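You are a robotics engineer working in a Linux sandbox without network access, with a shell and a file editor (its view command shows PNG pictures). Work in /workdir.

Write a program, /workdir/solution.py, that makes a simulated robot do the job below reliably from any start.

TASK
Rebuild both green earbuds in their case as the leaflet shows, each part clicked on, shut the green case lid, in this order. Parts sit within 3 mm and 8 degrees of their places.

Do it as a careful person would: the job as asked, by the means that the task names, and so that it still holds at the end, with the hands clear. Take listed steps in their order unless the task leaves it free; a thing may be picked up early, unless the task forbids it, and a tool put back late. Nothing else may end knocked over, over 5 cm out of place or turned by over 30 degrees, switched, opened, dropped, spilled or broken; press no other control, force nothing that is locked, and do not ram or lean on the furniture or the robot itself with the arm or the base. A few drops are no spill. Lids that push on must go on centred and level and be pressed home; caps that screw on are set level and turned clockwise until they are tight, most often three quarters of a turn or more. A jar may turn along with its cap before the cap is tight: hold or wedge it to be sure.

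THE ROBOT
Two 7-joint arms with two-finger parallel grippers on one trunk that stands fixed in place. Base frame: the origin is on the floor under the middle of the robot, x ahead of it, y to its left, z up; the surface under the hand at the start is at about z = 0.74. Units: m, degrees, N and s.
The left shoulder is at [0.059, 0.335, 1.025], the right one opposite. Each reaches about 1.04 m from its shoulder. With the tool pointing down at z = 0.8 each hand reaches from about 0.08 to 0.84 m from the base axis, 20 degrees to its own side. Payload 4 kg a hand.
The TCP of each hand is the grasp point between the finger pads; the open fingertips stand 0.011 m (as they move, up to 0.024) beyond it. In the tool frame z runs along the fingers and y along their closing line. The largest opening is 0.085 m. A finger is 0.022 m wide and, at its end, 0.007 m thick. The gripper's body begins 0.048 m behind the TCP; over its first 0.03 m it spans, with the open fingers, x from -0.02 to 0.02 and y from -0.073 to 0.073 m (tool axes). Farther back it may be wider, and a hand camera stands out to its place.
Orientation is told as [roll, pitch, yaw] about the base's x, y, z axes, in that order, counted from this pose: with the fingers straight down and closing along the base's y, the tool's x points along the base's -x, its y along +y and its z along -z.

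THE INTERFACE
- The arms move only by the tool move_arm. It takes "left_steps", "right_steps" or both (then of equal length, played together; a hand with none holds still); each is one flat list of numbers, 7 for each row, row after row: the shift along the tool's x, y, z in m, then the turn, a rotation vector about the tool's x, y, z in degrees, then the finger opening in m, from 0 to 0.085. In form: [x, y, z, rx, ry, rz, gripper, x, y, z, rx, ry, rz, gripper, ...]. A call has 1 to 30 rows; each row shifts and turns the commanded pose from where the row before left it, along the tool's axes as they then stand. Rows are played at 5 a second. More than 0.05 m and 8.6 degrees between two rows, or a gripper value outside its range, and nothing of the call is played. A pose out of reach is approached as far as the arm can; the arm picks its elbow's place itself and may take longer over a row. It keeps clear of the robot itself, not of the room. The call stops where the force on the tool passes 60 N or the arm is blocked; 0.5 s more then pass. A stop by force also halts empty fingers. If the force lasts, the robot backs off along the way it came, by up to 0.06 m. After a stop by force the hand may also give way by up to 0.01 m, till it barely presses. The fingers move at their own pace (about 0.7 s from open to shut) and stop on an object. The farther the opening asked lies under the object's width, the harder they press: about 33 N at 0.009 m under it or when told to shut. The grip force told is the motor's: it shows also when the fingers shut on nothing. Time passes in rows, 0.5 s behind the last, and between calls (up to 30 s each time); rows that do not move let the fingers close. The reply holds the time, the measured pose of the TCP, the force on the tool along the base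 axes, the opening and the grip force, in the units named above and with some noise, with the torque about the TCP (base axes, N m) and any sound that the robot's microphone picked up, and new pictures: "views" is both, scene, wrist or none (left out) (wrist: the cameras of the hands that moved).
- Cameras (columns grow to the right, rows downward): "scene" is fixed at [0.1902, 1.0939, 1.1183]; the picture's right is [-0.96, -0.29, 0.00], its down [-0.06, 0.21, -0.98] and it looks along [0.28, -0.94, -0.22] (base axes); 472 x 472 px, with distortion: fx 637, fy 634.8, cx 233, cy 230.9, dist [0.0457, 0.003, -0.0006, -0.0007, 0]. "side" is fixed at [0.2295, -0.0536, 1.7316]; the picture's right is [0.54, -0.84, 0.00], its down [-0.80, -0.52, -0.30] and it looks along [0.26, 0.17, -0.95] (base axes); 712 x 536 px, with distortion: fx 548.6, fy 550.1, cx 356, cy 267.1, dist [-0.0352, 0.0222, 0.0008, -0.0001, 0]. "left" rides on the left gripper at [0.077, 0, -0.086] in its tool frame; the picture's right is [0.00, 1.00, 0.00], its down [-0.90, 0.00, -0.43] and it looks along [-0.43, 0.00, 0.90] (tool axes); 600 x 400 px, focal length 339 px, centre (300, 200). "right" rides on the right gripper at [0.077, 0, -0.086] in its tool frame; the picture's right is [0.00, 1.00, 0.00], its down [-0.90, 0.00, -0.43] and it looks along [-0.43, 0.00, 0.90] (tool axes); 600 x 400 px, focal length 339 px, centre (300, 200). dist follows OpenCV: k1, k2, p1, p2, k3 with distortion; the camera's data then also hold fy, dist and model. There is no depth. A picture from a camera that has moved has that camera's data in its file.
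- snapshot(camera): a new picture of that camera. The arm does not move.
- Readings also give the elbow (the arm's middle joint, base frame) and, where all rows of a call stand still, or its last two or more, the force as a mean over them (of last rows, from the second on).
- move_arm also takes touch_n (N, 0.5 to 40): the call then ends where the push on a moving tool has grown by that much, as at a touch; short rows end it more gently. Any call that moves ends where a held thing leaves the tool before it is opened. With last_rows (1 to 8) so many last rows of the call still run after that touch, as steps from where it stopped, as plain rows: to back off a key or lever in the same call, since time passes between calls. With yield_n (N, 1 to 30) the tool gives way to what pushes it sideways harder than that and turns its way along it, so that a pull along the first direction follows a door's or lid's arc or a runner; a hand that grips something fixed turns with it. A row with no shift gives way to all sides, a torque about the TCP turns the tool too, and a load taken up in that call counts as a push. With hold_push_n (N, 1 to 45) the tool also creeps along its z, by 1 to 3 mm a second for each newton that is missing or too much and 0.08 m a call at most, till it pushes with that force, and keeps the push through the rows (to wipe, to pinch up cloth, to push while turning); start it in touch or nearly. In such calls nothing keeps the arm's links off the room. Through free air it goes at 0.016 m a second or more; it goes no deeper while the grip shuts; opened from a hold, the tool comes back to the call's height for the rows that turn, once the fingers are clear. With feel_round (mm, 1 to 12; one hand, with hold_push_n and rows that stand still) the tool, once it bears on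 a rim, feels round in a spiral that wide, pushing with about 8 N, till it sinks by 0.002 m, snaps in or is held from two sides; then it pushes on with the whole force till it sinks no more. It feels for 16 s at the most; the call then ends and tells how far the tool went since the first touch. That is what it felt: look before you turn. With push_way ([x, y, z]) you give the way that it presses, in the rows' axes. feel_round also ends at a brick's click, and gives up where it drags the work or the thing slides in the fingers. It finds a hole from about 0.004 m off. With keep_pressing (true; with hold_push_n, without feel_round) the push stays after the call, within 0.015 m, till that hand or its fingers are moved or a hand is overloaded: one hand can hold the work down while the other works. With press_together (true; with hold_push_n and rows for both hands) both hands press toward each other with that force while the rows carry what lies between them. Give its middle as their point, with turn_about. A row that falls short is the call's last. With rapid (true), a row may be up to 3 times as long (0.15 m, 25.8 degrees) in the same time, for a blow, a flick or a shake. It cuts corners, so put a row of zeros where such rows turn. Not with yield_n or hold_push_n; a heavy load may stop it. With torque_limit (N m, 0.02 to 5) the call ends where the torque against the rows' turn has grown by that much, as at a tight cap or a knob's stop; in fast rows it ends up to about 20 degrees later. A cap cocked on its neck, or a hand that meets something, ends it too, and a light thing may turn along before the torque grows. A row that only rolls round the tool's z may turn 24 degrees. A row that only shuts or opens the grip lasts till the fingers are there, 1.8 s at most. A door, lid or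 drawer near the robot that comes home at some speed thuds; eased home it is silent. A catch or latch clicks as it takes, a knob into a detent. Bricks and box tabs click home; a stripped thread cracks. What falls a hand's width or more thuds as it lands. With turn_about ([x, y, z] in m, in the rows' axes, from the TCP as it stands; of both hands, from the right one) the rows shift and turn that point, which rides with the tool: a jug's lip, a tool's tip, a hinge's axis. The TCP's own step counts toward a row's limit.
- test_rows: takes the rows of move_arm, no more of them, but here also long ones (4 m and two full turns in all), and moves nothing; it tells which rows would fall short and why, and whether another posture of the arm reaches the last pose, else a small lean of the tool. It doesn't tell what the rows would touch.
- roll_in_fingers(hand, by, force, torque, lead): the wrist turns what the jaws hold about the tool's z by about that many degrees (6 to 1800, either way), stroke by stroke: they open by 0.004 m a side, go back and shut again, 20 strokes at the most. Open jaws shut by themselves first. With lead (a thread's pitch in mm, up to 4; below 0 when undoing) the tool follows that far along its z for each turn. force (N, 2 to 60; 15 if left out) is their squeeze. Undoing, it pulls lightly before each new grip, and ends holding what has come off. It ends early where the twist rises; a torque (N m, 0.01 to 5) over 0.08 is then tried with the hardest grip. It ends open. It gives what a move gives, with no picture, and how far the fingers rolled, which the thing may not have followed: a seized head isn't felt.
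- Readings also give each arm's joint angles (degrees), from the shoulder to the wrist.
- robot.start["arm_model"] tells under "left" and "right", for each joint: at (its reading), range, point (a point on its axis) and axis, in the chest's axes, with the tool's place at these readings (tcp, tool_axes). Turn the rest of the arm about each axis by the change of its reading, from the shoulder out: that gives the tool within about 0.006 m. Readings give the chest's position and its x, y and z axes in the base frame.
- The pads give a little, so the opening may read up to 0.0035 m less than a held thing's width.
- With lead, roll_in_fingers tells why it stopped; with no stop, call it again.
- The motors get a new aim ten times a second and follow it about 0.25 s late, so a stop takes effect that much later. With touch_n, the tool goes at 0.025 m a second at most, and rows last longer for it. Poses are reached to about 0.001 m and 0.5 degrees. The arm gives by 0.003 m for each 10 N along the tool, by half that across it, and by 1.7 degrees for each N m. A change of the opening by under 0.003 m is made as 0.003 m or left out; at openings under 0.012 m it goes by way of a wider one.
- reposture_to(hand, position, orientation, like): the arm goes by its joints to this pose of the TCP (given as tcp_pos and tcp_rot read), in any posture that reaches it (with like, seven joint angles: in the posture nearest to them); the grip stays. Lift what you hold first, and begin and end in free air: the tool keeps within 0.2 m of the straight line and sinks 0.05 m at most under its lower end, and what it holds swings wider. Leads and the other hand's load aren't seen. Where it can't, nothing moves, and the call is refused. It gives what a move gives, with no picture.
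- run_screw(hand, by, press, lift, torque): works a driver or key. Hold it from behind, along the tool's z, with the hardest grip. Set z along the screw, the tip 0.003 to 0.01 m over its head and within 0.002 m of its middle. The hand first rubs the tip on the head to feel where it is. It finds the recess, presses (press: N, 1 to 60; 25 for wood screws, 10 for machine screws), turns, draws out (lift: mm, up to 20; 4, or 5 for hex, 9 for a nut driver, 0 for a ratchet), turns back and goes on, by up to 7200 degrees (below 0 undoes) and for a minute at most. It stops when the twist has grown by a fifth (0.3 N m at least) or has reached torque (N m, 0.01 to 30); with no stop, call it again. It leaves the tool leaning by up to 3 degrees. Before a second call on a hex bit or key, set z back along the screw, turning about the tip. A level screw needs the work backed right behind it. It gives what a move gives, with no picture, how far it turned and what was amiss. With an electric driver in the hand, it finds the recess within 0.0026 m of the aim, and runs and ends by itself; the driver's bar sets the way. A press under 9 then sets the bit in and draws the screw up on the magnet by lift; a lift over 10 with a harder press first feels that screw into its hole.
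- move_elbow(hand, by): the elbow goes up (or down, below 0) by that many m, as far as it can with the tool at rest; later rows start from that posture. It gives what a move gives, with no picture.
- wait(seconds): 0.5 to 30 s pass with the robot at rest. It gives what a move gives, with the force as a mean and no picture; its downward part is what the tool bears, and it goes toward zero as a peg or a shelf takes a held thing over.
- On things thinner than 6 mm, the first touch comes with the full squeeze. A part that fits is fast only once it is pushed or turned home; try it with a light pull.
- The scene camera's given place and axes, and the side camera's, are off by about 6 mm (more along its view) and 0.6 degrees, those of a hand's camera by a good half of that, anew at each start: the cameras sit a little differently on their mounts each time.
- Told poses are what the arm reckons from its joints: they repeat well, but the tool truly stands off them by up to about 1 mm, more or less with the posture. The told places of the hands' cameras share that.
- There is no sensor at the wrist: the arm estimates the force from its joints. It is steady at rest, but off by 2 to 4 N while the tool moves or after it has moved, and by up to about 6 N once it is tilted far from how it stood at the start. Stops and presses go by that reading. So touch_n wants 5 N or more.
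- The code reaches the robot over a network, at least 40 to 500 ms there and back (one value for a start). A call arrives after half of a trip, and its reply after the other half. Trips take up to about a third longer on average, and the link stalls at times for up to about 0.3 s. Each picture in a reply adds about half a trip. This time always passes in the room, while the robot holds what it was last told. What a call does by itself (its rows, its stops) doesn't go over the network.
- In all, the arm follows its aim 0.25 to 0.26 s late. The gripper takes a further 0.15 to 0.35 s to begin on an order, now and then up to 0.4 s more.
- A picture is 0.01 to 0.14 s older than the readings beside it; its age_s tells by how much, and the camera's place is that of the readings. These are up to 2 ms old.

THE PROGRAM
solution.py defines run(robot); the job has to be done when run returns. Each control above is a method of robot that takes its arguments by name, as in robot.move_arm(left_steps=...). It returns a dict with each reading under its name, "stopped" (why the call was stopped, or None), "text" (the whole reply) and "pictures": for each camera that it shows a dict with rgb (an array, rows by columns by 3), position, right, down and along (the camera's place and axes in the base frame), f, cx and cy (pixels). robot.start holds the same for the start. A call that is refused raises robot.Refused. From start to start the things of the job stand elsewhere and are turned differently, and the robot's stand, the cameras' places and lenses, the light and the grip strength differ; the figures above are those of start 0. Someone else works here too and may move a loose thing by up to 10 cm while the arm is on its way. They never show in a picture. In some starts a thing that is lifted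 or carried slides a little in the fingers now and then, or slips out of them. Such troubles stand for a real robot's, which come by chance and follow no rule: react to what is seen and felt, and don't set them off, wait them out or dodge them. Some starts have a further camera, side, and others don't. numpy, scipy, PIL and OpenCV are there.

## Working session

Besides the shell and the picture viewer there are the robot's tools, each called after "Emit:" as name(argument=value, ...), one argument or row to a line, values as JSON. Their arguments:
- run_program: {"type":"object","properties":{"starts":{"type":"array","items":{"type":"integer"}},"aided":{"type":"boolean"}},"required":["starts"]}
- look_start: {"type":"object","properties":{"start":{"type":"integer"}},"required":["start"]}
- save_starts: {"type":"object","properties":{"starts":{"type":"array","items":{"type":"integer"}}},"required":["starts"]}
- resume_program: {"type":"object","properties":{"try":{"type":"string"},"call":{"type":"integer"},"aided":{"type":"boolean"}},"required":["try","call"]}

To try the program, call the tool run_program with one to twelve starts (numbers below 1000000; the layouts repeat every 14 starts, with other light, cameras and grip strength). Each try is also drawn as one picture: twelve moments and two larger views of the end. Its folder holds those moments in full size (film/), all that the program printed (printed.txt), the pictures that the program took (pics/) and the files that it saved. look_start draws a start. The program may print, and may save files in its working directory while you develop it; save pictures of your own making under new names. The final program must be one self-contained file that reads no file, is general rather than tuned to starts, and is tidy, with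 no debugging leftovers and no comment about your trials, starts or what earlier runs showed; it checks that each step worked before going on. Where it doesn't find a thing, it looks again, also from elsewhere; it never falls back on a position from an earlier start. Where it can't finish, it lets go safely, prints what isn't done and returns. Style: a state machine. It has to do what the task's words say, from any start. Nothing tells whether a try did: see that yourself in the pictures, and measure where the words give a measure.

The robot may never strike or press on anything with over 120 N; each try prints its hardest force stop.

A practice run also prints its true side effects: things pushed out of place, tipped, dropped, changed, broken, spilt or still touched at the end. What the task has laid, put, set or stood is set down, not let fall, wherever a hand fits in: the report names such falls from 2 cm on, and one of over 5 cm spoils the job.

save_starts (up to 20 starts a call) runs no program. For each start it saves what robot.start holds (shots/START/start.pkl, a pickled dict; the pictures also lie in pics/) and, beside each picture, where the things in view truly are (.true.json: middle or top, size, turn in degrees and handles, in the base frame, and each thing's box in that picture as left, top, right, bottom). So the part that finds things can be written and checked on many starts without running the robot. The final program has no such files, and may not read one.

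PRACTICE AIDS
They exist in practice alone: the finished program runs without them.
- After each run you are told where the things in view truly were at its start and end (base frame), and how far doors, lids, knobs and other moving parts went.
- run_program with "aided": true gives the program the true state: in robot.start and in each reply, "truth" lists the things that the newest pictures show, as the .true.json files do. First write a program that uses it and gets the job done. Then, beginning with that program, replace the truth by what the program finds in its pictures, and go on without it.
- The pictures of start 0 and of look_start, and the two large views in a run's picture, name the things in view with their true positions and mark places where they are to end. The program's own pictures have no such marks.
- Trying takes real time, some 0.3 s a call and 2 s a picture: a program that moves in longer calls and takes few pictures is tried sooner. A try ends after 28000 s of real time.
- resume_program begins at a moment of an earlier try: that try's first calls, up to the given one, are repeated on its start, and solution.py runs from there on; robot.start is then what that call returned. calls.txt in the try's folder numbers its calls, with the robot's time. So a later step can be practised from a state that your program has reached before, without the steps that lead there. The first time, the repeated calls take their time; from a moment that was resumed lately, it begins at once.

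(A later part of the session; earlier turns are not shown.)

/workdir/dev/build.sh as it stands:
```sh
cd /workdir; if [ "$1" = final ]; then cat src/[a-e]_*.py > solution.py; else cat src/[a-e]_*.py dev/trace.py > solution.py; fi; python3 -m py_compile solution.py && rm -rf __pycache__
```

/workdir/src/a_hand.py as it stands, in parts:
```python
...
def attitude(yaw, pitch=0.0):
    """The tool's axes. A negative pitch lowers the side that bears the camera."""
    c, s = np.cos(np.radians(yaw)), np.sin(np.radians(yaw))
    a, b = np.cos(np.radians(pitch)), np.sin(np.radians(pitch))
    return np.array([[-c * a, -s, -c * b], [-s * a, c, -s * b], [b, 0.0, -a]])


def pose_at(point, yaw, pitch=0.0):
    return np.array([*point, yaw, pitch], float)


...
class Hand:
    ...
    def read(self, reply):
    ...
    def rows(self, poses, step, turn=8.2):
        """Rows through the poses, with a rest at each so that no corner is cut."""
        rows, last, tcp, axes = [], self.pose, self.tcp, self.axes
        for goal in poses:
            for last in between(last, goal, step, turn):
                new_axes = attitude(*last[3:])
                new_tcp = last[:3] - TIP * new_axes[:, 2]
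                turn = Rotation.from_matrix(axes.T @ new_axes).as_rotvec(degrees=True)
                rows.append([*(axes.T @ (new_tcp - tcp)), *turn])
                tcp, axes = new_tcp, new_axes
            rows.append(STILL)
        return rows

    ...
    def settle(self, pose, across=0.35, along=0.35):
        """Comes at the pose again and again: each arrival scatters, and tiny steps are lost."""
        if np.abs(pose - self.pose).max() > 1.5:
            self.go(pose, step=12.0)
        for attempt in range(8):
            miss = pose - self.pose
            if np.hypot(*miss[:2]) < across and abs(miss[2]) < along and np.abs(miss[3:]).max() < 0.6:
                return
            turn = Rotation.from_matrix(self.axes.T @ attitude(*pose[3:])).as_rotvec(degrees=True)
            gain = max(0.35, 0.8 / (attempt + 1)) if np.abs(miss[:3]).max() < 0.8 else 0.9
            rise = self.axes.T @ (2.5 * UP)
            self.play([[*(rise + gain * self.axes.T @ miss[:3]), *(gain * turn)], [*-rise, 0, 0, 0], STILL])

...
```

```bash
cd /workdir; cat src/d_plan.py
```

```text
# -------------------------------------------------------------------------------------- planning

CARRY = 38.0                # height of the fingertips over the bench on the way
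GATE = np.array([-75.0, 0.0, CARRY])    # in front of the case, over the bare mat
WIDE_BERTH, CLOSE_BERTH = 7, 4
PITCHES = (-35, -22, -12, 0, 12, 22, 35, 48, 62)

Grip = namedtuple('Grip', 'hand pose opening squeeze floor lift held')


@lru_cache(64)
def hand_points(opening, fingers=True):
    """The hand as a stack of level slices, in the tool's frame."""
    half = opening / 2
    slices = [(0, -11, 11, half + 7), (16, -11, 11, half + 7)] * fingers
    slices += [(33, -11, 11, half + 7), (40, -15, 15, half + 19), (47, -15, 15, half + 31), (68, -20, 20, max(half + 31, 55)),
               (88, -20, 20, 71), (98, 30, 95, 48), (102, -46, 46, 66), (150, -48, 95, 55), (220, -50, 50, 50)]
    return np.array([(x, y, -height) for height, low, high, side in slices
                     for x in np.linspace(low, high, int((high - low) / 9) + 2)
                     for y in np.linspace(-side, side, int(side / 4.5) + 2)])


@lru_cache(64)
def pad_points(width, opening):
    """The ends and edges of both pads, all the way from open to shut on a part, in the tool's frame."""
    profile = [(x, 0.0) for x in np.linspace(-PAD_HALF, PAD_HALF, 16)]
    profile += [(side * PAD_HALF, -height) for side in (-1, 1) for height in np.arange(1.5, 34, 2)]
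    return np.array([(x, side * y, z) for x, z in profile for side in (-1, 1)
                     for y in np.arange(opening / 2 + PAD_THICK, width / 2, -1.6)])


def keeps_off(relief, points, margin):
    return np.all(points[..., 2] > relief.under(points, margin) + margin, axis=-1)


def is_clear(relief, cloud, pose, margin=WIDE_BERTH):
    return keeps_off(relief, tool_at(pose).out(cloud), margin)


def find_route(hand, start, goal, cloud, relief, case):
    """Poses that lead up from start, clear of everything and as low as may be, to a pose over the goal."""
    corners = case.out([(-80, 0, 0), (-80, 95, 0), (-80, -95, 0), (15, 105, 0), (15, -105, 0), (100, 105, 0), (100, -105, 0)])
    legs = {}

    def passable(a, b, margin):
        key = (*a, *b, margin)
        if key not in legs:
            legs[key] = all(hand.reaches(pose) and is_clear(relief, cloud, pose, margin) for pose in [a, b] + between(a, b, 8.0))
        return legs[key]

    for rise, margin in [*product((CARRY, 48), (WIDE_BERTH, CLOSE_BERTH)), *product((65, 90, 130, 185), (WIDE_BERTH,))]:
        height = BENCH + rise
        first, last = at_least(start, height), at_least(goal, height)
        early, late = ([pose_at([*corner[:2], height], *end[3:]) for corner in corners] for end in (start, goal))
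        detours = [[early[a], late[a], late[b]] for a, b in product(range(len(corners)), repeat=2)]
        detours += [[early[a], early[b], late[b]] for a, b in product(range(len(corners)), repeat=2) if a != b]
        routes = [np.array([first, *detour, last]) for detour in [[]] + detours]
        for route in sorted(routes, key=lambda route: np.linalg.norm(np.diff(route[:, :3], axis=0), axis=1).sum()):
            if all(passable(a, b, margin) for a, b in zip(route, route[1:])):
                return [route[0]] + [b for a, b in zip(route, route[1:]) if np.abs(a - b).max() > 0.1]
    return None


def lens_over(hand, place, relief=None):
    """A pose that brings the camera to this place, leaning no more than the arm's reach asks."""
    for pitch in (0, -10, -20, -30):
        pose = pose_at(place - attitude(0, pitch) @ hand.lens_place, 0, pitch)
        if hand.reaches(pose) and (relief is None or is_clear(relief, hand_points(WIDE_OPEN), pose)):
            return pose
    return None


def look_poses(hand, part, relief):
    """Poses from which the camera sees a part, the best first, each with its line of sight."""
    point, cloud, options = middle_of(part), hand_points(WIDE_OPEN), []
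    spots = part.frame.out(part.kind.middle + np.outer([-0.45, 0, 0.45], [part.kind.size[0], 0, 0]))
    for yaw, pitch, distance, pixel in product(hand.sign * np.array([0, 45, 90, 135, 180, 270]), (0, -12, -25),
                                               (158, 205, 265), ((155, 85), (445, 85), (300, 240))):
        axes = attitude(yaw, pitch)
        sight = axes @ hand.lens_axes @ unit(np.append(pixel - CENTRE, FOCUS))
        pose = pose_at(point - distance * sight - axes @ hand.lens_place, yaw, pitch)
        if hand.reaches(pose) and is_clear(relief, cloud, pose):
            rays = spots[:, None] - np.arange(1.0, 110)[:, None] * sight
            blocked = (relief.under(rays, 0) > rays[..., 2] + 1).any(1).mean()
            slant = np.degrees(np.arccos(-sight[2]))
            if blocked < 0.7:
                options.append((distance / 50 + abs(yaw) / 50 - pitch / 12 + max(0, slant - 35) / 6 + 5 * blocked, pose, sight))
    return [option[1:] for option in sorted(options, key=lambda option: option[0])]


def grip_point(kind):
    """Where in the tool's frame a part's origin is when it is held by its recipe."""
    return np.array([PAD_HALF if kind.recipe.pitch else 0.0, 0.0, kind.recipe.lift])


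def seating_pose(kind, well, case, held=None):
    """The pose at which the hand holds a part in its seat."""
    axes = attitude(case.yaw, kind.recipe.pitch)
    seat = case.out([kind.seat[0], well, kind.seat[1]])
    return pose_at(seat - axes @ (grip_point(kind) if held is None else held), case.yaw, kind.recipe.pitch)


def serves_case(hand, kind, case):
    return all(hand.reaches(shifted(seating_pose(kind, well, case), [4, 0, 30])) for well in WELLS)


def recipe_grips(hand, part, relief):
    """The grips with which an upright part can go straight into its seat, the best first."""
    kind, recipe, floor = part.kind, part.kind.recipe, part.frame.place[2]
    yaws = np.arange(0, 360, 15.0) if kind.round else part.frame.yaw + np.arange(0, 360, kind.symmetry)
    options = []
    for yaw, narrowing in product(hand.own_yaw(yaws), (0, 2.5)):
        opening = max(recipe.opening - narrowing, 12)
        pose = pose_at(part.frame.place - attitude(yaw, recipe.pitch) @ grip_point(kind), yaw, recipe.pitch)
        pads = tool_at(shifted(pose, -recipe.lift * UP)).out(pad_points(recipe.squeeze + 2, opening))
        room = [margin for margin in (1, 2, 4) if np.all(relief.under(pads, margin) < np.maximum(pads[:, 2] - 0.7, floor + 0.1))]
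        if room and hand.reaches(pose) and is_clear(relief, hand_points(opening, False), pose, CLOSE_BERTH):
            level = Frame(part.frame.place, spin('z', yaw))
            grip = Grip(hand, pose, opening, recipe.squeeze, floor, recipe.lift, tool_at(pose).seeing(level))
            options.append((abs(yaw) / 90 + narrowing / 2 - len(room), grip))
    return [grip for _, grip in sorted(options, key=lambda option: option[0])]


def holds_on(part):
    """Ways to close the fingers on a part: their heading, the points between them, and how far they will turn it."""
    kind, lean, all_round = part.kind, part.frame.axes[:, 2], np.arange(0, 360, 30.0)
    if kind.round:
        yaws = np.degrees(np.arctan2(lean[1], lean[0])) + np.array([0, 180]) if 12 < part.frame.tilt < 168 else all_round
        return [(yaw, kind.handle, 0) for yaw in yaws]
    holds = [(part.frame.yaw + turn + twist, kind.handle, twist) for turn in (0, 180) for twist in (0, -15, 15, -30, 30)]
    if kind is BODY:
        return holds + [(yaw, ~kind.handle, 0) for yaw in all_round]
    return holds + [(part.frame.yaw + turn, kind.handle, 0) for turn in (90, 270)]


def flanks_of(points, yaw):
    """Where the two pads meet these points; a short flank counts only with its middle."""
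    across, ahead = attitude(yaw)[:, 1], attitude(yaw)[:, 0]
    flanks = [points[side * points @ across > (side * points @ across).max() - 0.5] for side in (-1, 1)]
    return [flank - (np.ptp(flank @ ahead) < 10) * np.outer((flank - flank.mean(0)) @ ahead, ahead) for flank in flanks]


def best_release(part, pose):
    """The lean at which to set a part down that was taken at this pose, and how far it is from ideal."""
    held = tool_at(pose).seeing(part.frame)
    options = []
    for pitch in PITCHES:
        frame = Frame(np.zeros(3), attitude(0, pitch)).carrying(held)
        drop = frame.out(part.kind.hull)[:, 2].min() + PAD_HALF * abs(np.sin(np.radians(pitch)))
        flaw = np.interp(frame.tilt, (0, 30, 58, 115, 135), (0, 0.35, 3, 3.2, 6)) + np.interp(drop, (2, 18, 21), (0, 2, 9))
        options.append((flaw + 0.006 * abs(pitch), pitch))
    return min(options)


def moving_grips(hand, part, relief):
    """Grips for taking a part, however it lies, to an open spot: (worth, grip, lean for setting it down)."""
    return [option for yaw, handle, twist in holds_on(part) for option in grips_along(hand, part, relief, hand.own_yaw(yaw), handle, twist)]


def grips_along(hand, part, relief, yaw, handle, twist):
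    """Slides the pads along one heading at every lean, each time as low as they can go, and rates their hold."""
    kind, across = part.kind, attitude(yaw)[:, 1]
    floor = relief.under(part.frame.out(kind.hull), 0).min()
    relief = relief.plus(part.frame.out(kind.points[~handle])) if kind is BODY else relief
    span = np.ptp(part.frame.out(kind.points[handle]) @ across)
    axes = spin('z', twist) @ part.frame.axes
    part = part._replace(frame=Frame(part.frame.place, axes))
    flanks = flanks_of(part.frame.out(kind.points[handle]), yaw)
    near, far = (flank.mean(0) for flank in flanks)
    width = np.ptp(kind.points[handle], axis=0)[np.argmax(np.abs(across @ axes))]
    squeeze = width - (3.2 if width > 8 else 1.3)
    handicap = 0.03 * abs(twist) + 3 * max(0, abs(far - near)[2] / width - 0.3)
    places = (near + far) / 2 * [1, 1, 0] + np.outer(np.arange(-21, 21.1, 1.5), attitude(yaw)[:, 0])
    for pitch, (slack, margin, price) in product(PITCHES, ((8, 2, 0.0), (7, 1, 0.5), (4.5, 1, 1.1))):
        if kind is BOARD and pitch == 0:
            continue
        axes, opening = attitude(yaw, pitch), span + slack
        pads = places[:, None] + pad_points(width, opening) @ axes.T
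        under, lift = relief.under(pads, margin), min(kind.recipe.lift, 1.3 if pitch else np.inf)
        least = floor + lift - pads[0, :, 2].min()
        heights = np.maximum((under + 0.7 * (under > floor + 0.1) - pads[..., 2]).max(1), least)
        tips = places + heights[:, None] * UP
        inside = [np.minimum(-seen[..., 2], PAD_HALF - np.abs(seen[..., 0])) for seen in ((flank - tips[:, None]) @ axes for flank in flanks)]
        depth, cover = np.minimum(*[side.max(1) for side in inside]), np.minimum(*[(side > 0).mean(1) for side in inside])
        worths = np.minimum(depth, 3) + cover - price - handicap - 0.006 * abs(pitch)
        fitting = np.flatnonzero(depth > 0.8)
        fitting = fitting[keeps_off(relief, tips[fitting, None] + hand_points(opening, False) @ axes.T, CLOSE_BERTH)]
        for i in fitting[np.argsort(-worths[fitting])][:12:2]:
            pose = pose_at(tips[i], yaw, pitch)
            if hand.reaches(pose):
                flaw, release = best_release(part, pose)
                touches = floor if heights[i] < least + 0.05 else None
                yield worths[i] - flaw, Grip(hand, pose, opening, squeeze, touches, lift, tool_at(pose).seeing(part.frame)), release


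def open_spots(bench, relief, room):
    """Places with an even floor all round them, the handiest first."""
    heights = relief.plus(bench.mat.out(PRINTS[0] + UP)).widened[0]
    spots = []
    for floor in (MAT_TOP, BENCH):
        clearing = cv2.distanceTransform((np.abs(heights - floor) < 0.1).astype(np.uint8), cv2.DIST_L2, 5)
        for x, y in product(range(-180, 1, 10), range(-160, 161, 10)):
            spot = bench.case.out([x, y, floor - BENCH])
            if clearing[relief.cells(spot)] > room:
                cost = np.hypot(x - GATE[0], y) / 100 + 1.2 * (floor == BENCH) - min(clearing[relief.cells(spot)], 36) / 25
                spots.append((cost, spot))
    return [spot for _, spot in sorted(spots, key=lambda spot: spot[0])]


def release_poses(hand, kind, held, pitch, bench, relief):
    """Poses that set a held part down on an open spot, handy for taking it again, the best first."""
    cloud, options, spots = hand_points(34, False), [], []
    for spot in open_spots(bench, relief, max(23.5, kind.size[0] / 2 + 6)):
        if len(spots) < 8 and all(np.linalg.norm(spot - other) > 25 for other in spots):
            spots.append(spot)
    for (rank, spot), yaw in product(enumerate(spots), hand.own_yaw(np.arange(0, 360, 30.0))):
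        frame = Frame(np.zeros(3), attitude(yaw, pitch)).carrying(held)
        lowest_point = min(frame.out(kind.hull)[:, 2].min(), -PAD_HALF * abs(np.sin(np.radians(pitch))))
        pose = pose_at(spot - [*frame.out(kind.middle)[:2], lowest_point], yaw, pitch)
        heading = 0 if kind.round else wrap(frame.yaw, kind.symmetry)
        if hand.reaches(pose) and is_clear(relief, cloud, pose, CLOSE_BERTH):
            options.append((rank / 3 + abs(heading) / 60 + abs(yaw) / 400, pose))
    return [pose for _, pose in sorted(options, key=lambda option: option[0])]


def lid_pushing_pose(case, angle, gap=0.0):
    """Where the edge of the shut fingertips lies on the back of the lid at this angle."""
    return pose_at(case.out(spin('y', angle) @ [-48, 0, LID_DEPTH + 1 + gap] + HINGE + [PAD_HALF, 0, 0]), case.yaw)
```

```bash
cd /workdir; cat src/e_job.py; cat dev/trace.py
```

```text
# --------------------------------------------------------------------------------------- the job

PARK = np.array([350.0, 450.0, 975.0])
SURVEY = [(x, y, 260) for y in (110, -110, -330) for x in (-270, -140, -10)]
WIDER_SURVEY = SURVEY + [(x, y, 300) for y in (230, 40, -40, -230, -400) for x in (-200, -60, 60)]
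MOST_SETBACKS, MOST_MOVES, MOST_SEARCHES = 9, 8, 4


class Job:
    """The state machine. Each state is a method that does one step, checks it and returns the next."""

    def __init__(self, robot):
        self.robot = robot
        self.hands = [Hand(robot, 'left'), Hand(robot, 'right')]
        self.hand = self.hands[0]
        self.steps = list(product(LEAFLET_ORDER, WELLS))
        self.bench = self.part = self.grip = None
        self.mats = {}
        self.lid_shut = False
        self.setbacks = self.moves = self.searches = 0
        self.chance = np.random.default_rng(0)

    def run(self):
        state = self.wake
        while state:
            try:
                state = state()
            except (Setback, self.robot.Refused) as setback:
                print(f'{state.__name__}: {setback}')
                self.setbacks += 1
                state = self.recover if self.setbacks <= MOST_SETBACKS else self.finish if state != self.finish else None
        for kind, well in self.steps:
            print(f"Not done: the {kind.name} of the {'left' if well > 0 else 'right'} earbud.")
        print('Both earbuds are built and the lid is shut.' if self.lid_shut else 'Not done: shutting the lid.')

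    # ------------------------------------------------------------------------------ moving about

    def route(self, hand, start, goal, opening, grip=None):
        cloud = hand_points(opening)
        if grip:
            cloud = np.vstack([cloud, grip.held.out(self.part.kind.hull)])
        return find_route(hand, start, goal, cloud, self.bench.relief(without=grip and self.part), self.bench.case)

    def travel(self, goal, opening=None):
        """Goes up, across and down to the goal, if there is a way that the arm can take."""
        hand = self.hand
        route = self.route(hand, hand.pose, goal, opening or hand.opening, self.grip)
        if not (route and hand.can(route + [goal])):
            return False
        if route[0][2] > hand.pose[2] + 1:
            hand.go(route[0], step=15.0)
        if opening is not None and opening != hand.asked:
            hand.jaws(opening)
        hand.go(*route[1:], goal)
        return True

    def reach(self, goal, opening=None):
        if not self.travel(goal, opening):
            raise Setback(f'the {self.hand.side} hand has no clear way')

    def park(self):
        goal = pose_at(PARK * [1, self.hand.sign, 1], 0)
        if not (self.bench and self.travel(goal)):
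            self.hand.go(at_least(self.hand.pose, BENCH + 100), goal)

    def take_over(self, hand):
        if hand is not self.hand:
            self.park()
            self.hand = hand
        if hand in self.mats:
            self.bench.mat = self.mats[hand]

    def look(self):
        return Shot(self.hand).sort_colours(self.bench)

    def gate(self, well, pitch=0.0):
        return pose_at(self.bench.case.out(GATE + [0, well, 0]), self.bench.case.yaw, pitch)

    # ------------------------------------------------------------------------------ getting ready

    def wake(self):
        """Brings each arm into the posture that leaves its wrist the most room."""
        for hand in self.hands:
            if hand.reply[hand.side + '_joint angles'][1] < 0:
                hand.read(self.robot.reposture_to(hand=hand.side, position=list(hand.tcp / 1000), orientation=[0, 0, 0],
                                                  like=USUAL_POSTURE))
        return self.find_mat

    def find_mat(self):
        patches = [red_patch(Shot(hand)) for hand in self.hands]
        guesses = [np.vstack(found).mean(0) for found in [[patch for patch in patches if patch is not None]] if found]
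        guesses += [np.array(place, float) for place in product((550, 400, 700), (0, 250, -250))]
        self.hand = self.hands[1]
        for guess in guesses:
            for _ in range(3):
                self.take_over(self.hands[int(guess[1] < -150)])
                pose = lens_over(self.hand, np.array([guess[0] - 125, guess[1], BENCH + 350]))
                if pose is None:
                    break
                self.hand.go(pose)
                patch = red_patch(Shot(self.hand))
                if patch is None:
                    break
                middle, size, angle = cv2.minAreaRect(patch)
                guess = np.array(middle)
                if np.abs(np.sort(size) - MAT_SIZE).max() < 20:
                    self.bench = Bench(on_bench(*middle, wrap(angle, 90)))
                    return self.calibrate
        raise Setback('the red mat is nowhere in sight')

    def calibrate(self):
        """Finds each camera's true mount from the fingers in its picture, then measures the mat with it."""
        for hand in sorted(self.hands, key=lambda hand: hand is not self.hand):
            self.take_over(hand)
            case, shots = self.bench.case, []
            hand.go(pose_at(case.out([-90, 80 * hand.sign, 76]), 0))
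            for opening in (22, 50, WIDE_OPEN):
                hand.jaws(opening)
                shots.append(Shot(hand))
            mount, share = fit_lens(hand, shots)
            if share < 0.6:
                raise Setback(f'the {hand.side} fingers do not show clearly')
            hand.lens_place, hand.lens_axes = mount
            shots = []
            for place in ((-125, 110, 240), (-140, 40, 330), (-140, -90, 260)):
                hand.go(lens_over(hand, case.out(np.multiply(place, [1, hand.sign, 1]))))
                shots.append(Shot(hand))
            mat, share = fit_outline(shots, MAT_RING, self.bench.mat, (9, 6, 4, 2, 2), True)
            if share < 0.5:
                raise Setback("the mat's edges do not show clearly")
            self.mats[hand], self.bench = mat, Bench(mat)
        return self.survey

    def survey(self):
        """Looks over the whole bench for parts and for what is in the way; more widely each time."""
        self.searches += 1
        places = [self.bench.case.out(place) for place in (SURVEY if self.searches == 1 else WIDER_SURVEY)]
        relief, shots = self.bench.relief(), []
        for hand in sorted(self.hands, key=lambda hand: hand is not self.hand):
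            self.take_over(hand)
            for place in places:
                jitter = self.chance.uniform(-25, 25, 3) * (self.searches > 2)
                pose = lens_over(hand, place + jitter, relief)
                if hand.sign * (place[1] - self.bench.case.place[1]) > 0 and pose is not None and self.travel(pose, WIDE_OPEN):
                    shots.append(self.look())
        self.bench.map_clutter(shots)
        self.bench.loose = find_parts(shots, self.bench)
        return self.choose

    # --------------------------------------------------------------------------- fetching a part

    def choose(self):
        """Picks a part for the next step of the leaflet, and the hand that is to fetch it."""
        if not self.steps:
            return self.shut_lid
        kind, loose = self.steps[0][0], self.bench.loose
        wanted = [step[0] for step in self.steps]
        parts = [part for part in loose if part.kind is kind][:wanted.count(kind)]
        parts = parts or [part for part in loose[::-1] if part.kind.mark == kind.mark and part.match < np.inf
                          and sum(other.kind is part.kind for other in loose) > wanted.count(part.kind)]
        if not parts:
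            print(f'No {kind.name} is in sight.')
            return self.survey if self.searches < MOST_SEARCHES else self.finish

        def effort(choice):
            part, hand = choice
            distance = np.linalg.norm((middle_of(part) - hand.shoulder)[:2])
            direct = distance < ARM_REACH[1] - 25 and serves_case(hand, kind, self.bench.case)
            return distance / 300 + 2 * (not direct) + 0.6 * (hand is not self.hand)

        self.part, hand = min(product(parts, self.hands), key=effort)
        self.take_over(hand)
        return self.study

    def note(self, part):
        """Puts newer knowledge of the chosen part in the place of the old; None if it is gone."""
        self.bench.loose = [part] * bool(part) + [other for other in self.bench.loose if other is not self.part]
        self.part = part

    def study(self):
        """Looks at the chosen part closely from three sides."""
        shots, sights = [], []
        for pose, sight in look_poses(self.hand, self.part, self.bench.relief(without=self.part)):
            if len(shots) < 3 and all(sight @ other < 0.9 for other in sights) and self.travel(pose, WIDE_OPEN):
                shots.append(self.look())
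                sights.append(sight)
        if len(shots) < 2:
            self.take_over(self.hands[self.hand is self.hands[0]])
            raise Setback(f'there is no good view of the {self.part.kind.name}')
        part, self.upright = examine(self.part, shots, self.bench)
        if part.score < 5 or part.match < (0.5 if self.upright or part.kind is not BOARD else 0.15):
            self.note(None)
            raise Setback(f'the {part.kind.name} is no longer where it was seen')
        self.note(part)
        return self.plan if part.kind is self.steps[0][0] else self.choose

    def plan(self):
        """Finds a grip that goes straight into the case, or else one that brings the part into the open."""
        part, (kind, well) = self.part, self.steps[0]
        relief = self.bench.relief(without=part)
        hands = sorted(self.hands, key=lambda hand: hand is not self.hand)
        for hand in hands:
            if self.upright and serves_case(hand, kind, self.bench.case):
                for grip in recipe_grips(hand, part, relief)[:8]:
                    if self.is_workable(grip, self.gate(well, kind.recipe.pitch)):
                        return self.begin(grip, None)
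        self.moves += 1
        if self.moves > MOST_MOVES:
            return self.finish
        options = [option for hand in hands for option in moving_grips(hand, part, relief)]
        options.sort(key=lambda option: 0.5 * (option[1].hand is not self.hand) - option[0]
                     + self.chance.normal(0, 0.2 * self.setbacks))
        for _, grip, pitch in options[:60]:
            for release in release_poses(grip.hand, kind, grip.held, pitch, self.bench, relief)[:5]:
                if self.is_workable(grip, release):
                    return self.begin(grip, release)
        raise Setback(f'no grip fits the {kind.name} where it lies')

    def is_workable(self, grip, goal):
        hand = grip.hand
        there = self.route(hand, hand.pose, grip.pose, grip.opening)
        onward = there and self.route(hand, grip.pose, goal, grip.opening, grip)
        return bool(onward) and hand.can([*there, grip.pose, *onward, goal])

    def begin(self, grip, release):
        if grip.hand is not self.hand:
            self.take_over(grip.hand)
            self.moves += release is None
            return self.study
        self.planned, self.release = grip, release
        return self.grasp

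    def grasp(self):
        """Has a last look from just above, goes down round the part, grips and lifts it."""
        hand, grip, part = self.hand, self.planned, self.part
        self.reach(shifted(grip.pose, 16 * UP), grip.opening)
        shot = self.look()
        seen, shift, turn = fit_shifted(part, [shot.evidence(middle_of(part))], np.eye(3)[:2], UP)
        if seen.match < 0.3 * part.match or np.linalg.norm(shift) > 3.5:
            raise Setback(f'the {part.kind.name} has moved')
        pose = grip.pose.copy()
        if self.upright:
            pose[:2] += shift / 2
        hand.settle(shifted(pose, 3.5 * UP), along=0.8)
        if grip.floor is None:
            hand.go(pose, step=1.0, touch_n=6)
        else:
            if not hand.touch(grip.lift + 7):
                raise Setback('the fingers met no floor')
            level = hand.pose[2] + drawn_back(grip.opening)
            if level > pose[2] - grip.lift + 1.2:
                raise Setback('the fingers came down on something')
            if grip.lift:
                hand.settle(pose_at([*pose[:2], level + grip.lift], *pose[3:]), across=0.5, along=0.3)
        slip = (pose - hand.pose)[:3] @ hand.axes[:, 0]
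        hand.jaws(grip.squeeze)
        if not hand.holds():
            raise Setback(f'the fingers missed the {part.kind.name}')
        self.grip = grip._replace(held=Frame(grip.held.place + [slip, 0, 0], grip.held.axes))
        hand.go(shifted(hand.pose, 12 * UP), step=4.0)
        if not hand.holds():
            raise Setback(f'the {part.kind.name} slipped from the fingers')
        return self.bring if self.release is None else self.set_down

    def set_down(self):
        """Stands the held part on an open spot."""
        hand, grip = self.hand, self.grip
        self.reach(shifted(self.release, 9 * UP))
        hand.touch(13)
        hand.ease()
        frame = tool_at(hand.pose).carrying(grip.held)
        hand.jaws(grip.opening + 2)
        self.grip = None
        self.note(self.part._replace(frame=frame))
        hand.go(shifted(hand.pose, 22 * UP), step=6.0)
        return self.study

    # ------------------------------------------------------------------------------ putting it in

    def bring(self):
        """Carries the part to the front of the case and checks how it sits in the fingers."""
        hand, (kind, well) = self.hand, self.steps[0]
        self.reach(self.gate(well, kind.recipe.pitch))
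        shot = self.look()
        meant = self.part._replace(frame=shot.tool.carrying(self.grip.held))
        seen, (shift,), tilt = fit_shifted(meant, [shot.evidence(middle_of(meant))], meant.frame.axes.T[:1], shot.tool.axes[:, 1])
        if not hand.holds() or seen.match < 0.3 or abs(shift) > 2.5:
            raise Setback(f'the {kind.name} does not sit in the fingers as it should')
        self.grip = self.grip._replace(held=shot.tool.seeing(meant.frame._replace(place=(meant.frame.place + seen.frame.place) / 2)))
        return self.insert

    def measure_case(self, well, pitch=0.0):
        hand, bench = self.hand, self.bench
        place = bench.case.out([-80, well, 0]) - attitude(bench.case.yaw, pitch) @ hand.lens_place
        hand.go(pose_at([*place[:2], BENCH + CARRY + 2], bench.case.yaw, pitch), step=20.0)
        case, share = fit_outline([Shot(hand)], CASE_RING, bench.case, (4, 3, 2, 2), CASE_RING[:, 0] < 20)
        if share < 0.45:
            raise Setback("the case's rim does not show clearly")
        bench.case = case

    def insert(self):
        """Lowers the part into its seat and pushes it in as far as the fingers can follow."""
        hand, (kind, well) = self.hand, self.steps[0]
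        self.measure_case(well, kind.recipe.pitch)
        seated = seating_pose(kind, well, self.bench.case, self.grip.held.place)
        hand.go(at_least(seated, hand.pose[2]), shifted(seated, 6 * UP), step=10.0)
        hand.settle(shifted(seated, 6 * UP), across=0.25, along=0.8)
        hand.sounds = ''
        hand.touch(10)
        hand.press(kind.recipe.push)
        hand.ease()
        hand.jaws(kind.recipe.release)
        self.grip = None
        hand.go(at_least(hand.pose, BENCH + CARRY), step=6.0)
        return self.confirm if 'snap' in hand.sounds else self.press_home

    def press_home(self):
        """Presses on the part with the shut fingers."""
        hand, (kind, well) = self.hand, self.steps[0]
        top = kind.seat[1] + kind.size[2]
        pose = pose_at(self.bench.case.out([kind.seat[0] - 9 * (kind is BODY), well, top]), self.bench.case.yaw)
        hand.jaws(0)
        hand.go(at_least(pose, BENCH + CARRY + 2), shifted(pose, 5 * UP), step=10.0)
        hand.settle(shifted(pose, 5 * UP), across=0.6, along=0.8)
        hand.touch(9)
        hand.press(4 if kind is BODY else 22)
        height = hand.pose[2] - pose[2]
        hand.go(at_least(hand.pose, BENCH + CARRY), step=6.0)
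        if 'snap' in hand.sounds or kind is BODY and -1.8 < height < 0.6:
            return self.confirm
        raise Setback(f'the {kind.name} did not go home')

    def confirm(self):
        kind, well = self.steps.pop(0)
        self.note(None)
        self.bench.built.append(Part(kind, self.bench.case.carrying(Frame(np.array([kind.seat[0], well, kind.seat[1]]), np.eye(3))), 0, 0))
        self.hand.go(self.gate(well), step=20.0)
        self.setbacks = self.moves = self.searches = 0
        return self.choose

    def shut_lid(self):
        """Pushes the lid over from behind until its catch clicks."""
        case = self.bench.case
        behind = lid_pushing_pose(case, LID_OPEN, 14)
        self.take_over(min(self.hands, key=lambda hand: np.linalg.norm(hand.shoulder - behind[:3])))
        hand = self.hand
        self.reach(self.gate(0))
        hand.jaws(0)
        hand.go(at_least(hand.pose, BENCH + 92), at_least(behind, BENCH + 92), behind)
        hand.sounds = ''
        for angle in (LID_OPEN, 90, 75, 60, 45, 30, 20, 10, 5):
            hand.play(hand.rows([lid_pushing_pose(case, angle)], 4.0), touch_n=12)
        hand.touch(12)
        hand.press(10)
        height = hand.pose[2] - RIM_TOP - LID_DEPTH
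        hand.go(at_least(hand.pose, BENCH + 92), step=10.0)
        if 'click' not in hand.sounds or abs(height) > 1.5:
            raise Setback('the lid did not click shut')
        self.lid_shut = True
        return self.finish

    # ----------------------------------------------------------------------------- after setbacks

    def recover(self):
        hand = self.hand
        hand.ease()
        if self.grip and hand.holds():
            hand.go(at_least(hand.pose, BENCH + CARRY), step=8.0)
            relief = self.bench.relief(without=self.part)
            self.release = release_poses(hand, self.part.kind, self.grip.held, self.grip.pose[4], self.bench, relief)[0]
            return self.set_down
        self.grip = None
        if hand.asked < 20:
            hand.jaws(hand.opening + 4)
        hand.go(at_least(hand.pose, BENCH + CARRY), step=8.0)
        if not self.bench:
            return self.wake
        return self.calibrate if len(self.mats) < 2 else self.choose

    def finish(self):
        self.hand.jaws(30)
        self.park()


def run(robot):
    Job(robot).run()


# ---- development tracing (not part of the final program)
import functools, pickle, time, traceback, builtins
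SHORT={'earbud body':BODY,'stick battery':BATTERY,'stem board':BOARD,'stem lid':STEM_LID,'earbud speaker':SPEAKER,'earbud dome':DOME,'soft ear tip':EAR_TIP}
class T: log=None; job=None; pics=0; calls=0; keep=[]
def P(*a): builtins.print(*a,file=T.log,flush=True)
def print(*a): P('!!',*a); builtins.print(*a)
def rel(p): return np.round(np.asarray(p)[:3]-T.job.bench.mat.out(CASE_ON_MAT),1) if T.job.bench else np.round(p,1)
def ps(p): return f'{rel(p)} y{p[3]:.0f} p{p[4]:.0f}'
def truth_near(point,kind=None):
    c=[t for t in T.job.hand.reply.get('truth',[]) if t['name'] in SHORT and (kind is None or SHORT[t['name']] is kind)]
    if not c: return ''
    t=min(c,key=lambda t:np.linalg.norm(1000*np.array(t['centre'])-point)); return f"| true {t['name'][-7:]} {rel(1000*np.array(t['centre']))} y{t['yaw']} T{t['tilt']}"
def pt(p): return f'{p.kind.name} {rel(middle_of(p))} y{p.frame.yaw:.0f} t{p.frame.tilt:.0f} s{p.score:.0f} m{p.match:.2f}'
def after(owner,name,show):
    f=getattr(owner,name) if owner else globals()[name]
    @functools.wraps(f)
    def g(*a,**k):
        r=f(*a,**k); show(r,*a,**k); return r
    setattr(owner,name,g) if owner else globals().__setitem__(name,g)
def hs(h): return f"{ps(h.pose)} f{h.push:.1f} o{h.opening:.1f} g{h.squeeze:.0f} {h.sounds.strip()}"
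def _pic(r,h): T.pics+=1
after(Hand,'picture',_pic)
after(Hand,'touch',lambda r,h,d:P('    touch',r,hs(h)))
after(Hand,'press',lambda r,h,d:P('    press',hs(h)))
after(Hand,'jaws',lambda r,h,o:o<60 and h.pose[2]<775 and P(f'    jaws {o:.1f}',hs(h)))
after(None,'examine',lambda r,*a:P('    seen',pt(r[0]),r[1],len(a[1]),f'pic{T.pics}',truth_near(middle_of(r[0]))))
after(None,'fit_shifted',lambda r,*a:P('    shifted',f'm{r[0].match:.2f} s{r[0].score:.0f}',r[1].round(2),f'turn {r[2]:.1f} pic{T.pics}',truth_near(middle_of(r[0]),r[0].kind)))
after(None,'find_parts',lambda r,*a:P('    found','; '.join(f"{p.kind.name[-5:]}{rel(middle_of(p))[:2].round().astype(int)}{p.match:.1f}" for p in r)))
after(None,'fit_outline',lambda r,*a:P('    outline',rel(r[0].place)[:2],f'{r[0].yaw:.1f} {r[1]:.2f} pic{T.pics}'))
after(Job,'begin',lambda r,j,g,rl:P('    grip',g.hand.side,ps(g.pose),f'o{g.opening:.1f} sq{g.squeeze:.1f} floor {g.floor} held',g.held.place.round(1),'->',rl is not None and ps(rl)))
def _state(name):
    f=getattr(Job,name)
    @functools.wraps(f)
    def g(j):
        if name not in('choose','plan','confirm'): P(f"{name} {j.hand.side[0]} {j.steps[0][0].name if j.steps else ''} call {T.calls} t{j.hand.reply['time']:.0f} cpu{time.process_time():.0f}")
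        if name=='confirm' and 'truth' in j.robot.start: j.hand.picture(); k,w=j.steps[0]; P('    done',f'pic{T.pics}',truth_near(j.bench.case.out([k.seat[0],w,k.seat[1]]),k))
        return f(j)
    setattr(Job,name,g)
for _n in [n for n in 'wake find_mat calibrate survey choose study plan grasp set_down bring insert press_home confirm shut_lid recover finish take_out reseat inspect search_near'.split() if hasattr(Job,n)]: _state(_n)
class Counted:
    def __init__(s,r): s.r=r
    def __getattr__(s,n):
        f=getattr(s.r,n)
        if n in('start','Refused'): return f
        def g(*a,**k): T.calls+=1; return f(*a,**k)
        return g
def run(robot):
    np.set_printoptions(suppress=True,linewidth=200); T.log=open('log.txt','w'); T.job=Job(Counted(robot))
    try: T.job.run()
    except Exception: print(traceback.format_exc()[-1500:])
    P('end call',T.calls,'cpu',round(time.process_time()))
```

```bash
cd /workdir; python3 - <<'E'
import re
p='src/a_hand.py'; s=open(p).read()
s=s.replace("""                turn = Rotation.from_matrix(axes.T @ new_axes).as_rotvec(degrees=True)
                rows.append([*(axes.T @ (new_tcp - tcp)), *turn])""","""                rows.append([*(axes.T @ (new_tcp - tcp)), *turn_between(axes, new_axes)])""")
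s=s.replace("""            turn = Rotation.from_matrix(self.axes.T @ attitude(*pose[3:])).as_rotvec(degrees=True)
""","""            turn = turn_between(self.axes, attitude(*pose[3:]))
""")
s=s.replace("""def pose_at(""","""def turn_between(axes, new_axes):
    return Rotation.from_matrix(axes.T @ new_axes).as_rotvec(degrees=True)


def pose_at(""",1)
open(p,'w').write(s)
E
sh dev/build.sh; cat dev/lay.py | head -30; cat dev/t12.py; cat dev/off.py
```

```text
import json,glob
import numpy as np
SH={'earbud body':'body','stick battery':'batt','stem board':'board','stem lid':'slid','earbud speaker':'spk','earbud dome':'dome','soft ear tip':'tip'}
def layout(s):
    d={}
    for f in glob.glob(f'/workdir/shots/{s%14}/pics/*.true.json'):
        for t in json.load(open(f))['things']:
            d[(t['name'],tuple(t.get('centre',[])))]=t
    lid=[t for t in d.values() if t['name']=='green case lid'][0]
    c=np.array(lid['pivot'][:2])-[0.03,0]
    return c,list(d.values())
if __name__=='__main__':
  for s in range(14):
    c,T=layout(s)
    print(s,c.round(3),' '.join(f"{SH[t['name']]}({(t['centre'][0]-c[0])*1000:.0f},{(t['centre'][1]-c[1])*1000:.0f},y{t['yaw']:.0f}"+(f",T{t['tilt']}" if t['tilt']>2 else '')+(f",z{t['foot_top_z'][0]*1000-740:.0f}" if t['foot_top_z'][0]>0.7445 else '')+')' for n in SH for t in T if t['name']==n),[ (t['name'],t['centre']) for t in T if t['name'] not in SH and t['name']!='green case lid'])
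from off import *
import pickle
np.set_printoptions(suppress=True,linewidth=200)
K={k.name:k for k in LEAFLET_ORDER}
def job(s):
    L=load(s); r=R(); r.start=L['start_reply']; H=[Hand(r,k) for k in('left','right')]; D=pickle.load(open(f'/tmp/bench{s}.pkl','rb'))
    B=Bench(Frame(*D['mat'])); B.clutter=Relief(B.clutter.corner,D['clutter']); out=''
    B.loose=[Part(K[n],Frame(*f),0,0) for t,n,f,sc,m,fl in D['looks']]
    for (t,n,f,sc,m,flat),part in zip(D['looks'],B.loose):
        t0=time.time(); rl=B.relief(without=part); nl=[len(look_poses(h,part,rl)) for h in H]
        if flat and any(serves_case(h,part.kind,B.case) and recipe_grips(h,part,rl) for h in H) and max(nl)>5: continue
        o=sorted([o for h in H for o in moving_grips(h,part,rl)],key=lambda o:-o[0])
        out+=f"\n{s%14} {n[-7:]} {(middle_of(part)-L['c0'])[:2].round()} T{t['tilt']} {flat} {nl} "
        if o:
            w,g,p=o[0]; rp=release_poses(g.hand,part.kind,g.held,p,B,rl); out+=f"w{w:.1f} {g.hand.side[0]} z{g.pose[2]-740:.1f} dy{wrap(g.pose[3]-part.frame.yaw):.0f} p{g.pose[4]:.0f}>{p} o{g.opening:.0f} {'F' if g.floor else '-'} {g.held.out(part.kind.middle)[::2].round()} "+(f"{(rp[0][:2]-L['c0'][:2]).round()} y{rp[0][3]:.0f}" if rp else 'NO SPOT')+f' {time.time()-t0:.0f}s'
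        else: out+='NONE'
    return out
if __name__=='__main__':
    from multiprocessing import Pool
    print(''.join(Pool(2).map(job,[int(a) for a in sys.argv[1:]] or STARTS)))
import sys,os; sys.path.insert(0,'/workdir/dev')
os.environ['OMP_NUM_THREADS']=os.environ['OPENBLAS_NUM_THREADS']='1'
from data import *
import time
for f in sorted(glob.glob('/workdir/src/[a-d]_*.py')): exec(compile(open(f).read(),f,'exec'))
cv2.setNumThreads(1)
class R: pass
NAME={'earbud body':BODY,'stick battery':BATTERY,'stem board':BOARD,'stem lid':STEM_LID,'earbud speaker':SPEAKER,'earbud dome':DOME,'soft ear tip':EAR_TIP}
def setup(s,verbose=False):
    L=load(s); r=R(); r.start=L['start_reply']; H={k:Hand(r,k) for k in('left','right')}
    def shot(e): h=H[e['side']]; h.read(e['reply']); return Shot(h,e['pic'])
    for k,h in H.items():
        m,share=fit_lens(h,[shot(e) for e in L['shots'] if e['tag']=='finger' and e['side']==k])
        if verbose: print(s,k,'lens',(m.place-h.lens_place).round(1),Rotation.from_matrix(h.lens_axes.T@m.axes).as_rotvec(degrees=True).round(2),round(share,2))
        h.lens_place,h.lens_axes=m
    L['H']=H; L['shot']=shot; L['mat']=on_bench(L['c0'][0]-15,L['c0'][1],0)
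    return L
```

Emit:
run_program(
  starts=[2],
  aided=true,
)

```text
start 2: the program ran to its end; ended at 881 s after 728 calls; force stops 0; side effects: none; picture: runs/023_start2/film.png
truly, at the start (base frame, m): earbud body middle [0.639, 0.098, 0.745], turned -34.0 degrees; earbud body middle [0.65, 0.257, 0.742], turned 164.0 degrees; stick battery middle [0.531, 0.089, 0.746], turned -69.0 degrees; stem board middle [0.516, 0.186, 0.745], turned -78.0 degrees; stem lid middle [0.599, 0.182, 0.747], turned -104.0 degrees; earbud speaker middle [0.412, 0.099, 0.743], turned 166.0 degrees; earbud dome middle [0.594, -0.082, 0.751], turned 101.0 degrees; soft ear tip middle [0.397, 0.156, 0.744], turned -42.0 degrees; stick battery middle [0.477, -0.054, 0.746], turned -82.0 degrees; stem board middle [0.531, -0.029, 0.746], turned -108.0 degrees; stem lid middle [0.546, -0.127, 0.747], turned -85.0 degrees; earbud speaker middle [0.591, -0.232, 0.743], turned -107.0 degrees; earbud dome middle [0.417, -0.143, 0.747], turned 17.0 degrees; soft ear tip middle [0.495, 0.114, 0.748], turned -8.0 degrees; green case lid middle [0.611, 0.03, 0.777], turned to 106.0 degrees (shut 0.0, open 106.0); green earbud case middle [0.558, 0.03, 0.748], turned -90.0 degrees
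truly, at the end (base frame, m): earbud body middle [0.559, 0.016, 0.751], turned 180.0 degrees; earbud body middle [0.559, 0.043, 0.751], turned 180.0 degrees; stick battery middle [0.481, 0.044, 0.746], turned 180.0 degrees; stem board middle [0.516, 0.186, 0.745], turned -78.0 degrees; stem lid middle [0.599, 0.182, 0.747], turned -104.0 degrees; earbud speaker middle [0.412, 0.099, 0.743], turned 166.0 degrees; earbud dome middle [0.594, -0.082, 0.751], turned 101.0 degrees; soft ear tip middle [0.397, 0.156, 0.744], turned -42.0 degrees; stick battery middle [0.477, -0.054, 0.746], turned -82.0 degrees; stem board middle [0.531, -0.029, 0.746], turned -108.0 degrees; stem lid middle [0.546, -0.127, 0.747], turned -85.0 degrees; earbud speaker middle [0.591, -0.232, 0.743], turned -107.0 degrees; earbud dome middle [0.417, -0.143, 0.747], turned 17.0 degrees; soft ear tip middle [0.495, 0.114, 0.748], turned -8.0 degrees; green case lid middle [0.611, 0.029, 0.777], turned to 106.0 degrees (shut 0.0, open 106.0); orange lead middle [0.42, -0.462, 0.742]
truly, parts that move: green case lid turns from 0 (shut) to 106 (open) degrees: 106 at the start, 105.9 to 106 on the way, 106 at the end
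grasp: the fingers met no floor
bring: the stick battery does not sit in the fingers as it should
bring: the stick battery does not sit in the fingers as it should
bring: the stick battery does not sit in the fingers as it should
grasp: the fingers missed the stick battery
bring: the stick battery does not sit in the fingers as it should
bring: the stick battery does not sit in the fingers as it should
bring: the stick battery does not sit in the fingers as it should
grasp: stopped in row 3 (left hand): the held thing left the tool; the commanded pose is now the measured one
bring: the stick battery does not sit in the fingers as it should
bring: the stick battery does not sit in the fingers as it should
Not done: the stick battery of the left earbud.
Not done: the stick battery of the right earbud.
Not done: the stem board of the left earbud.
Not done: the stem board of the right earbud.
Not done: the stem lid of the left earbud.
Not done: the stem lid of the right earbud.
Not done: the speaker of the left earbud.
Not done: the speaker of the right earbud.
Not done: the dome of the left earbud.
Not done: the dome of the right earbud.
Not done: the ear tip of the left earbud.
Not done: the ear tip of the right earbud.
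Not done: shutting the lid.
```

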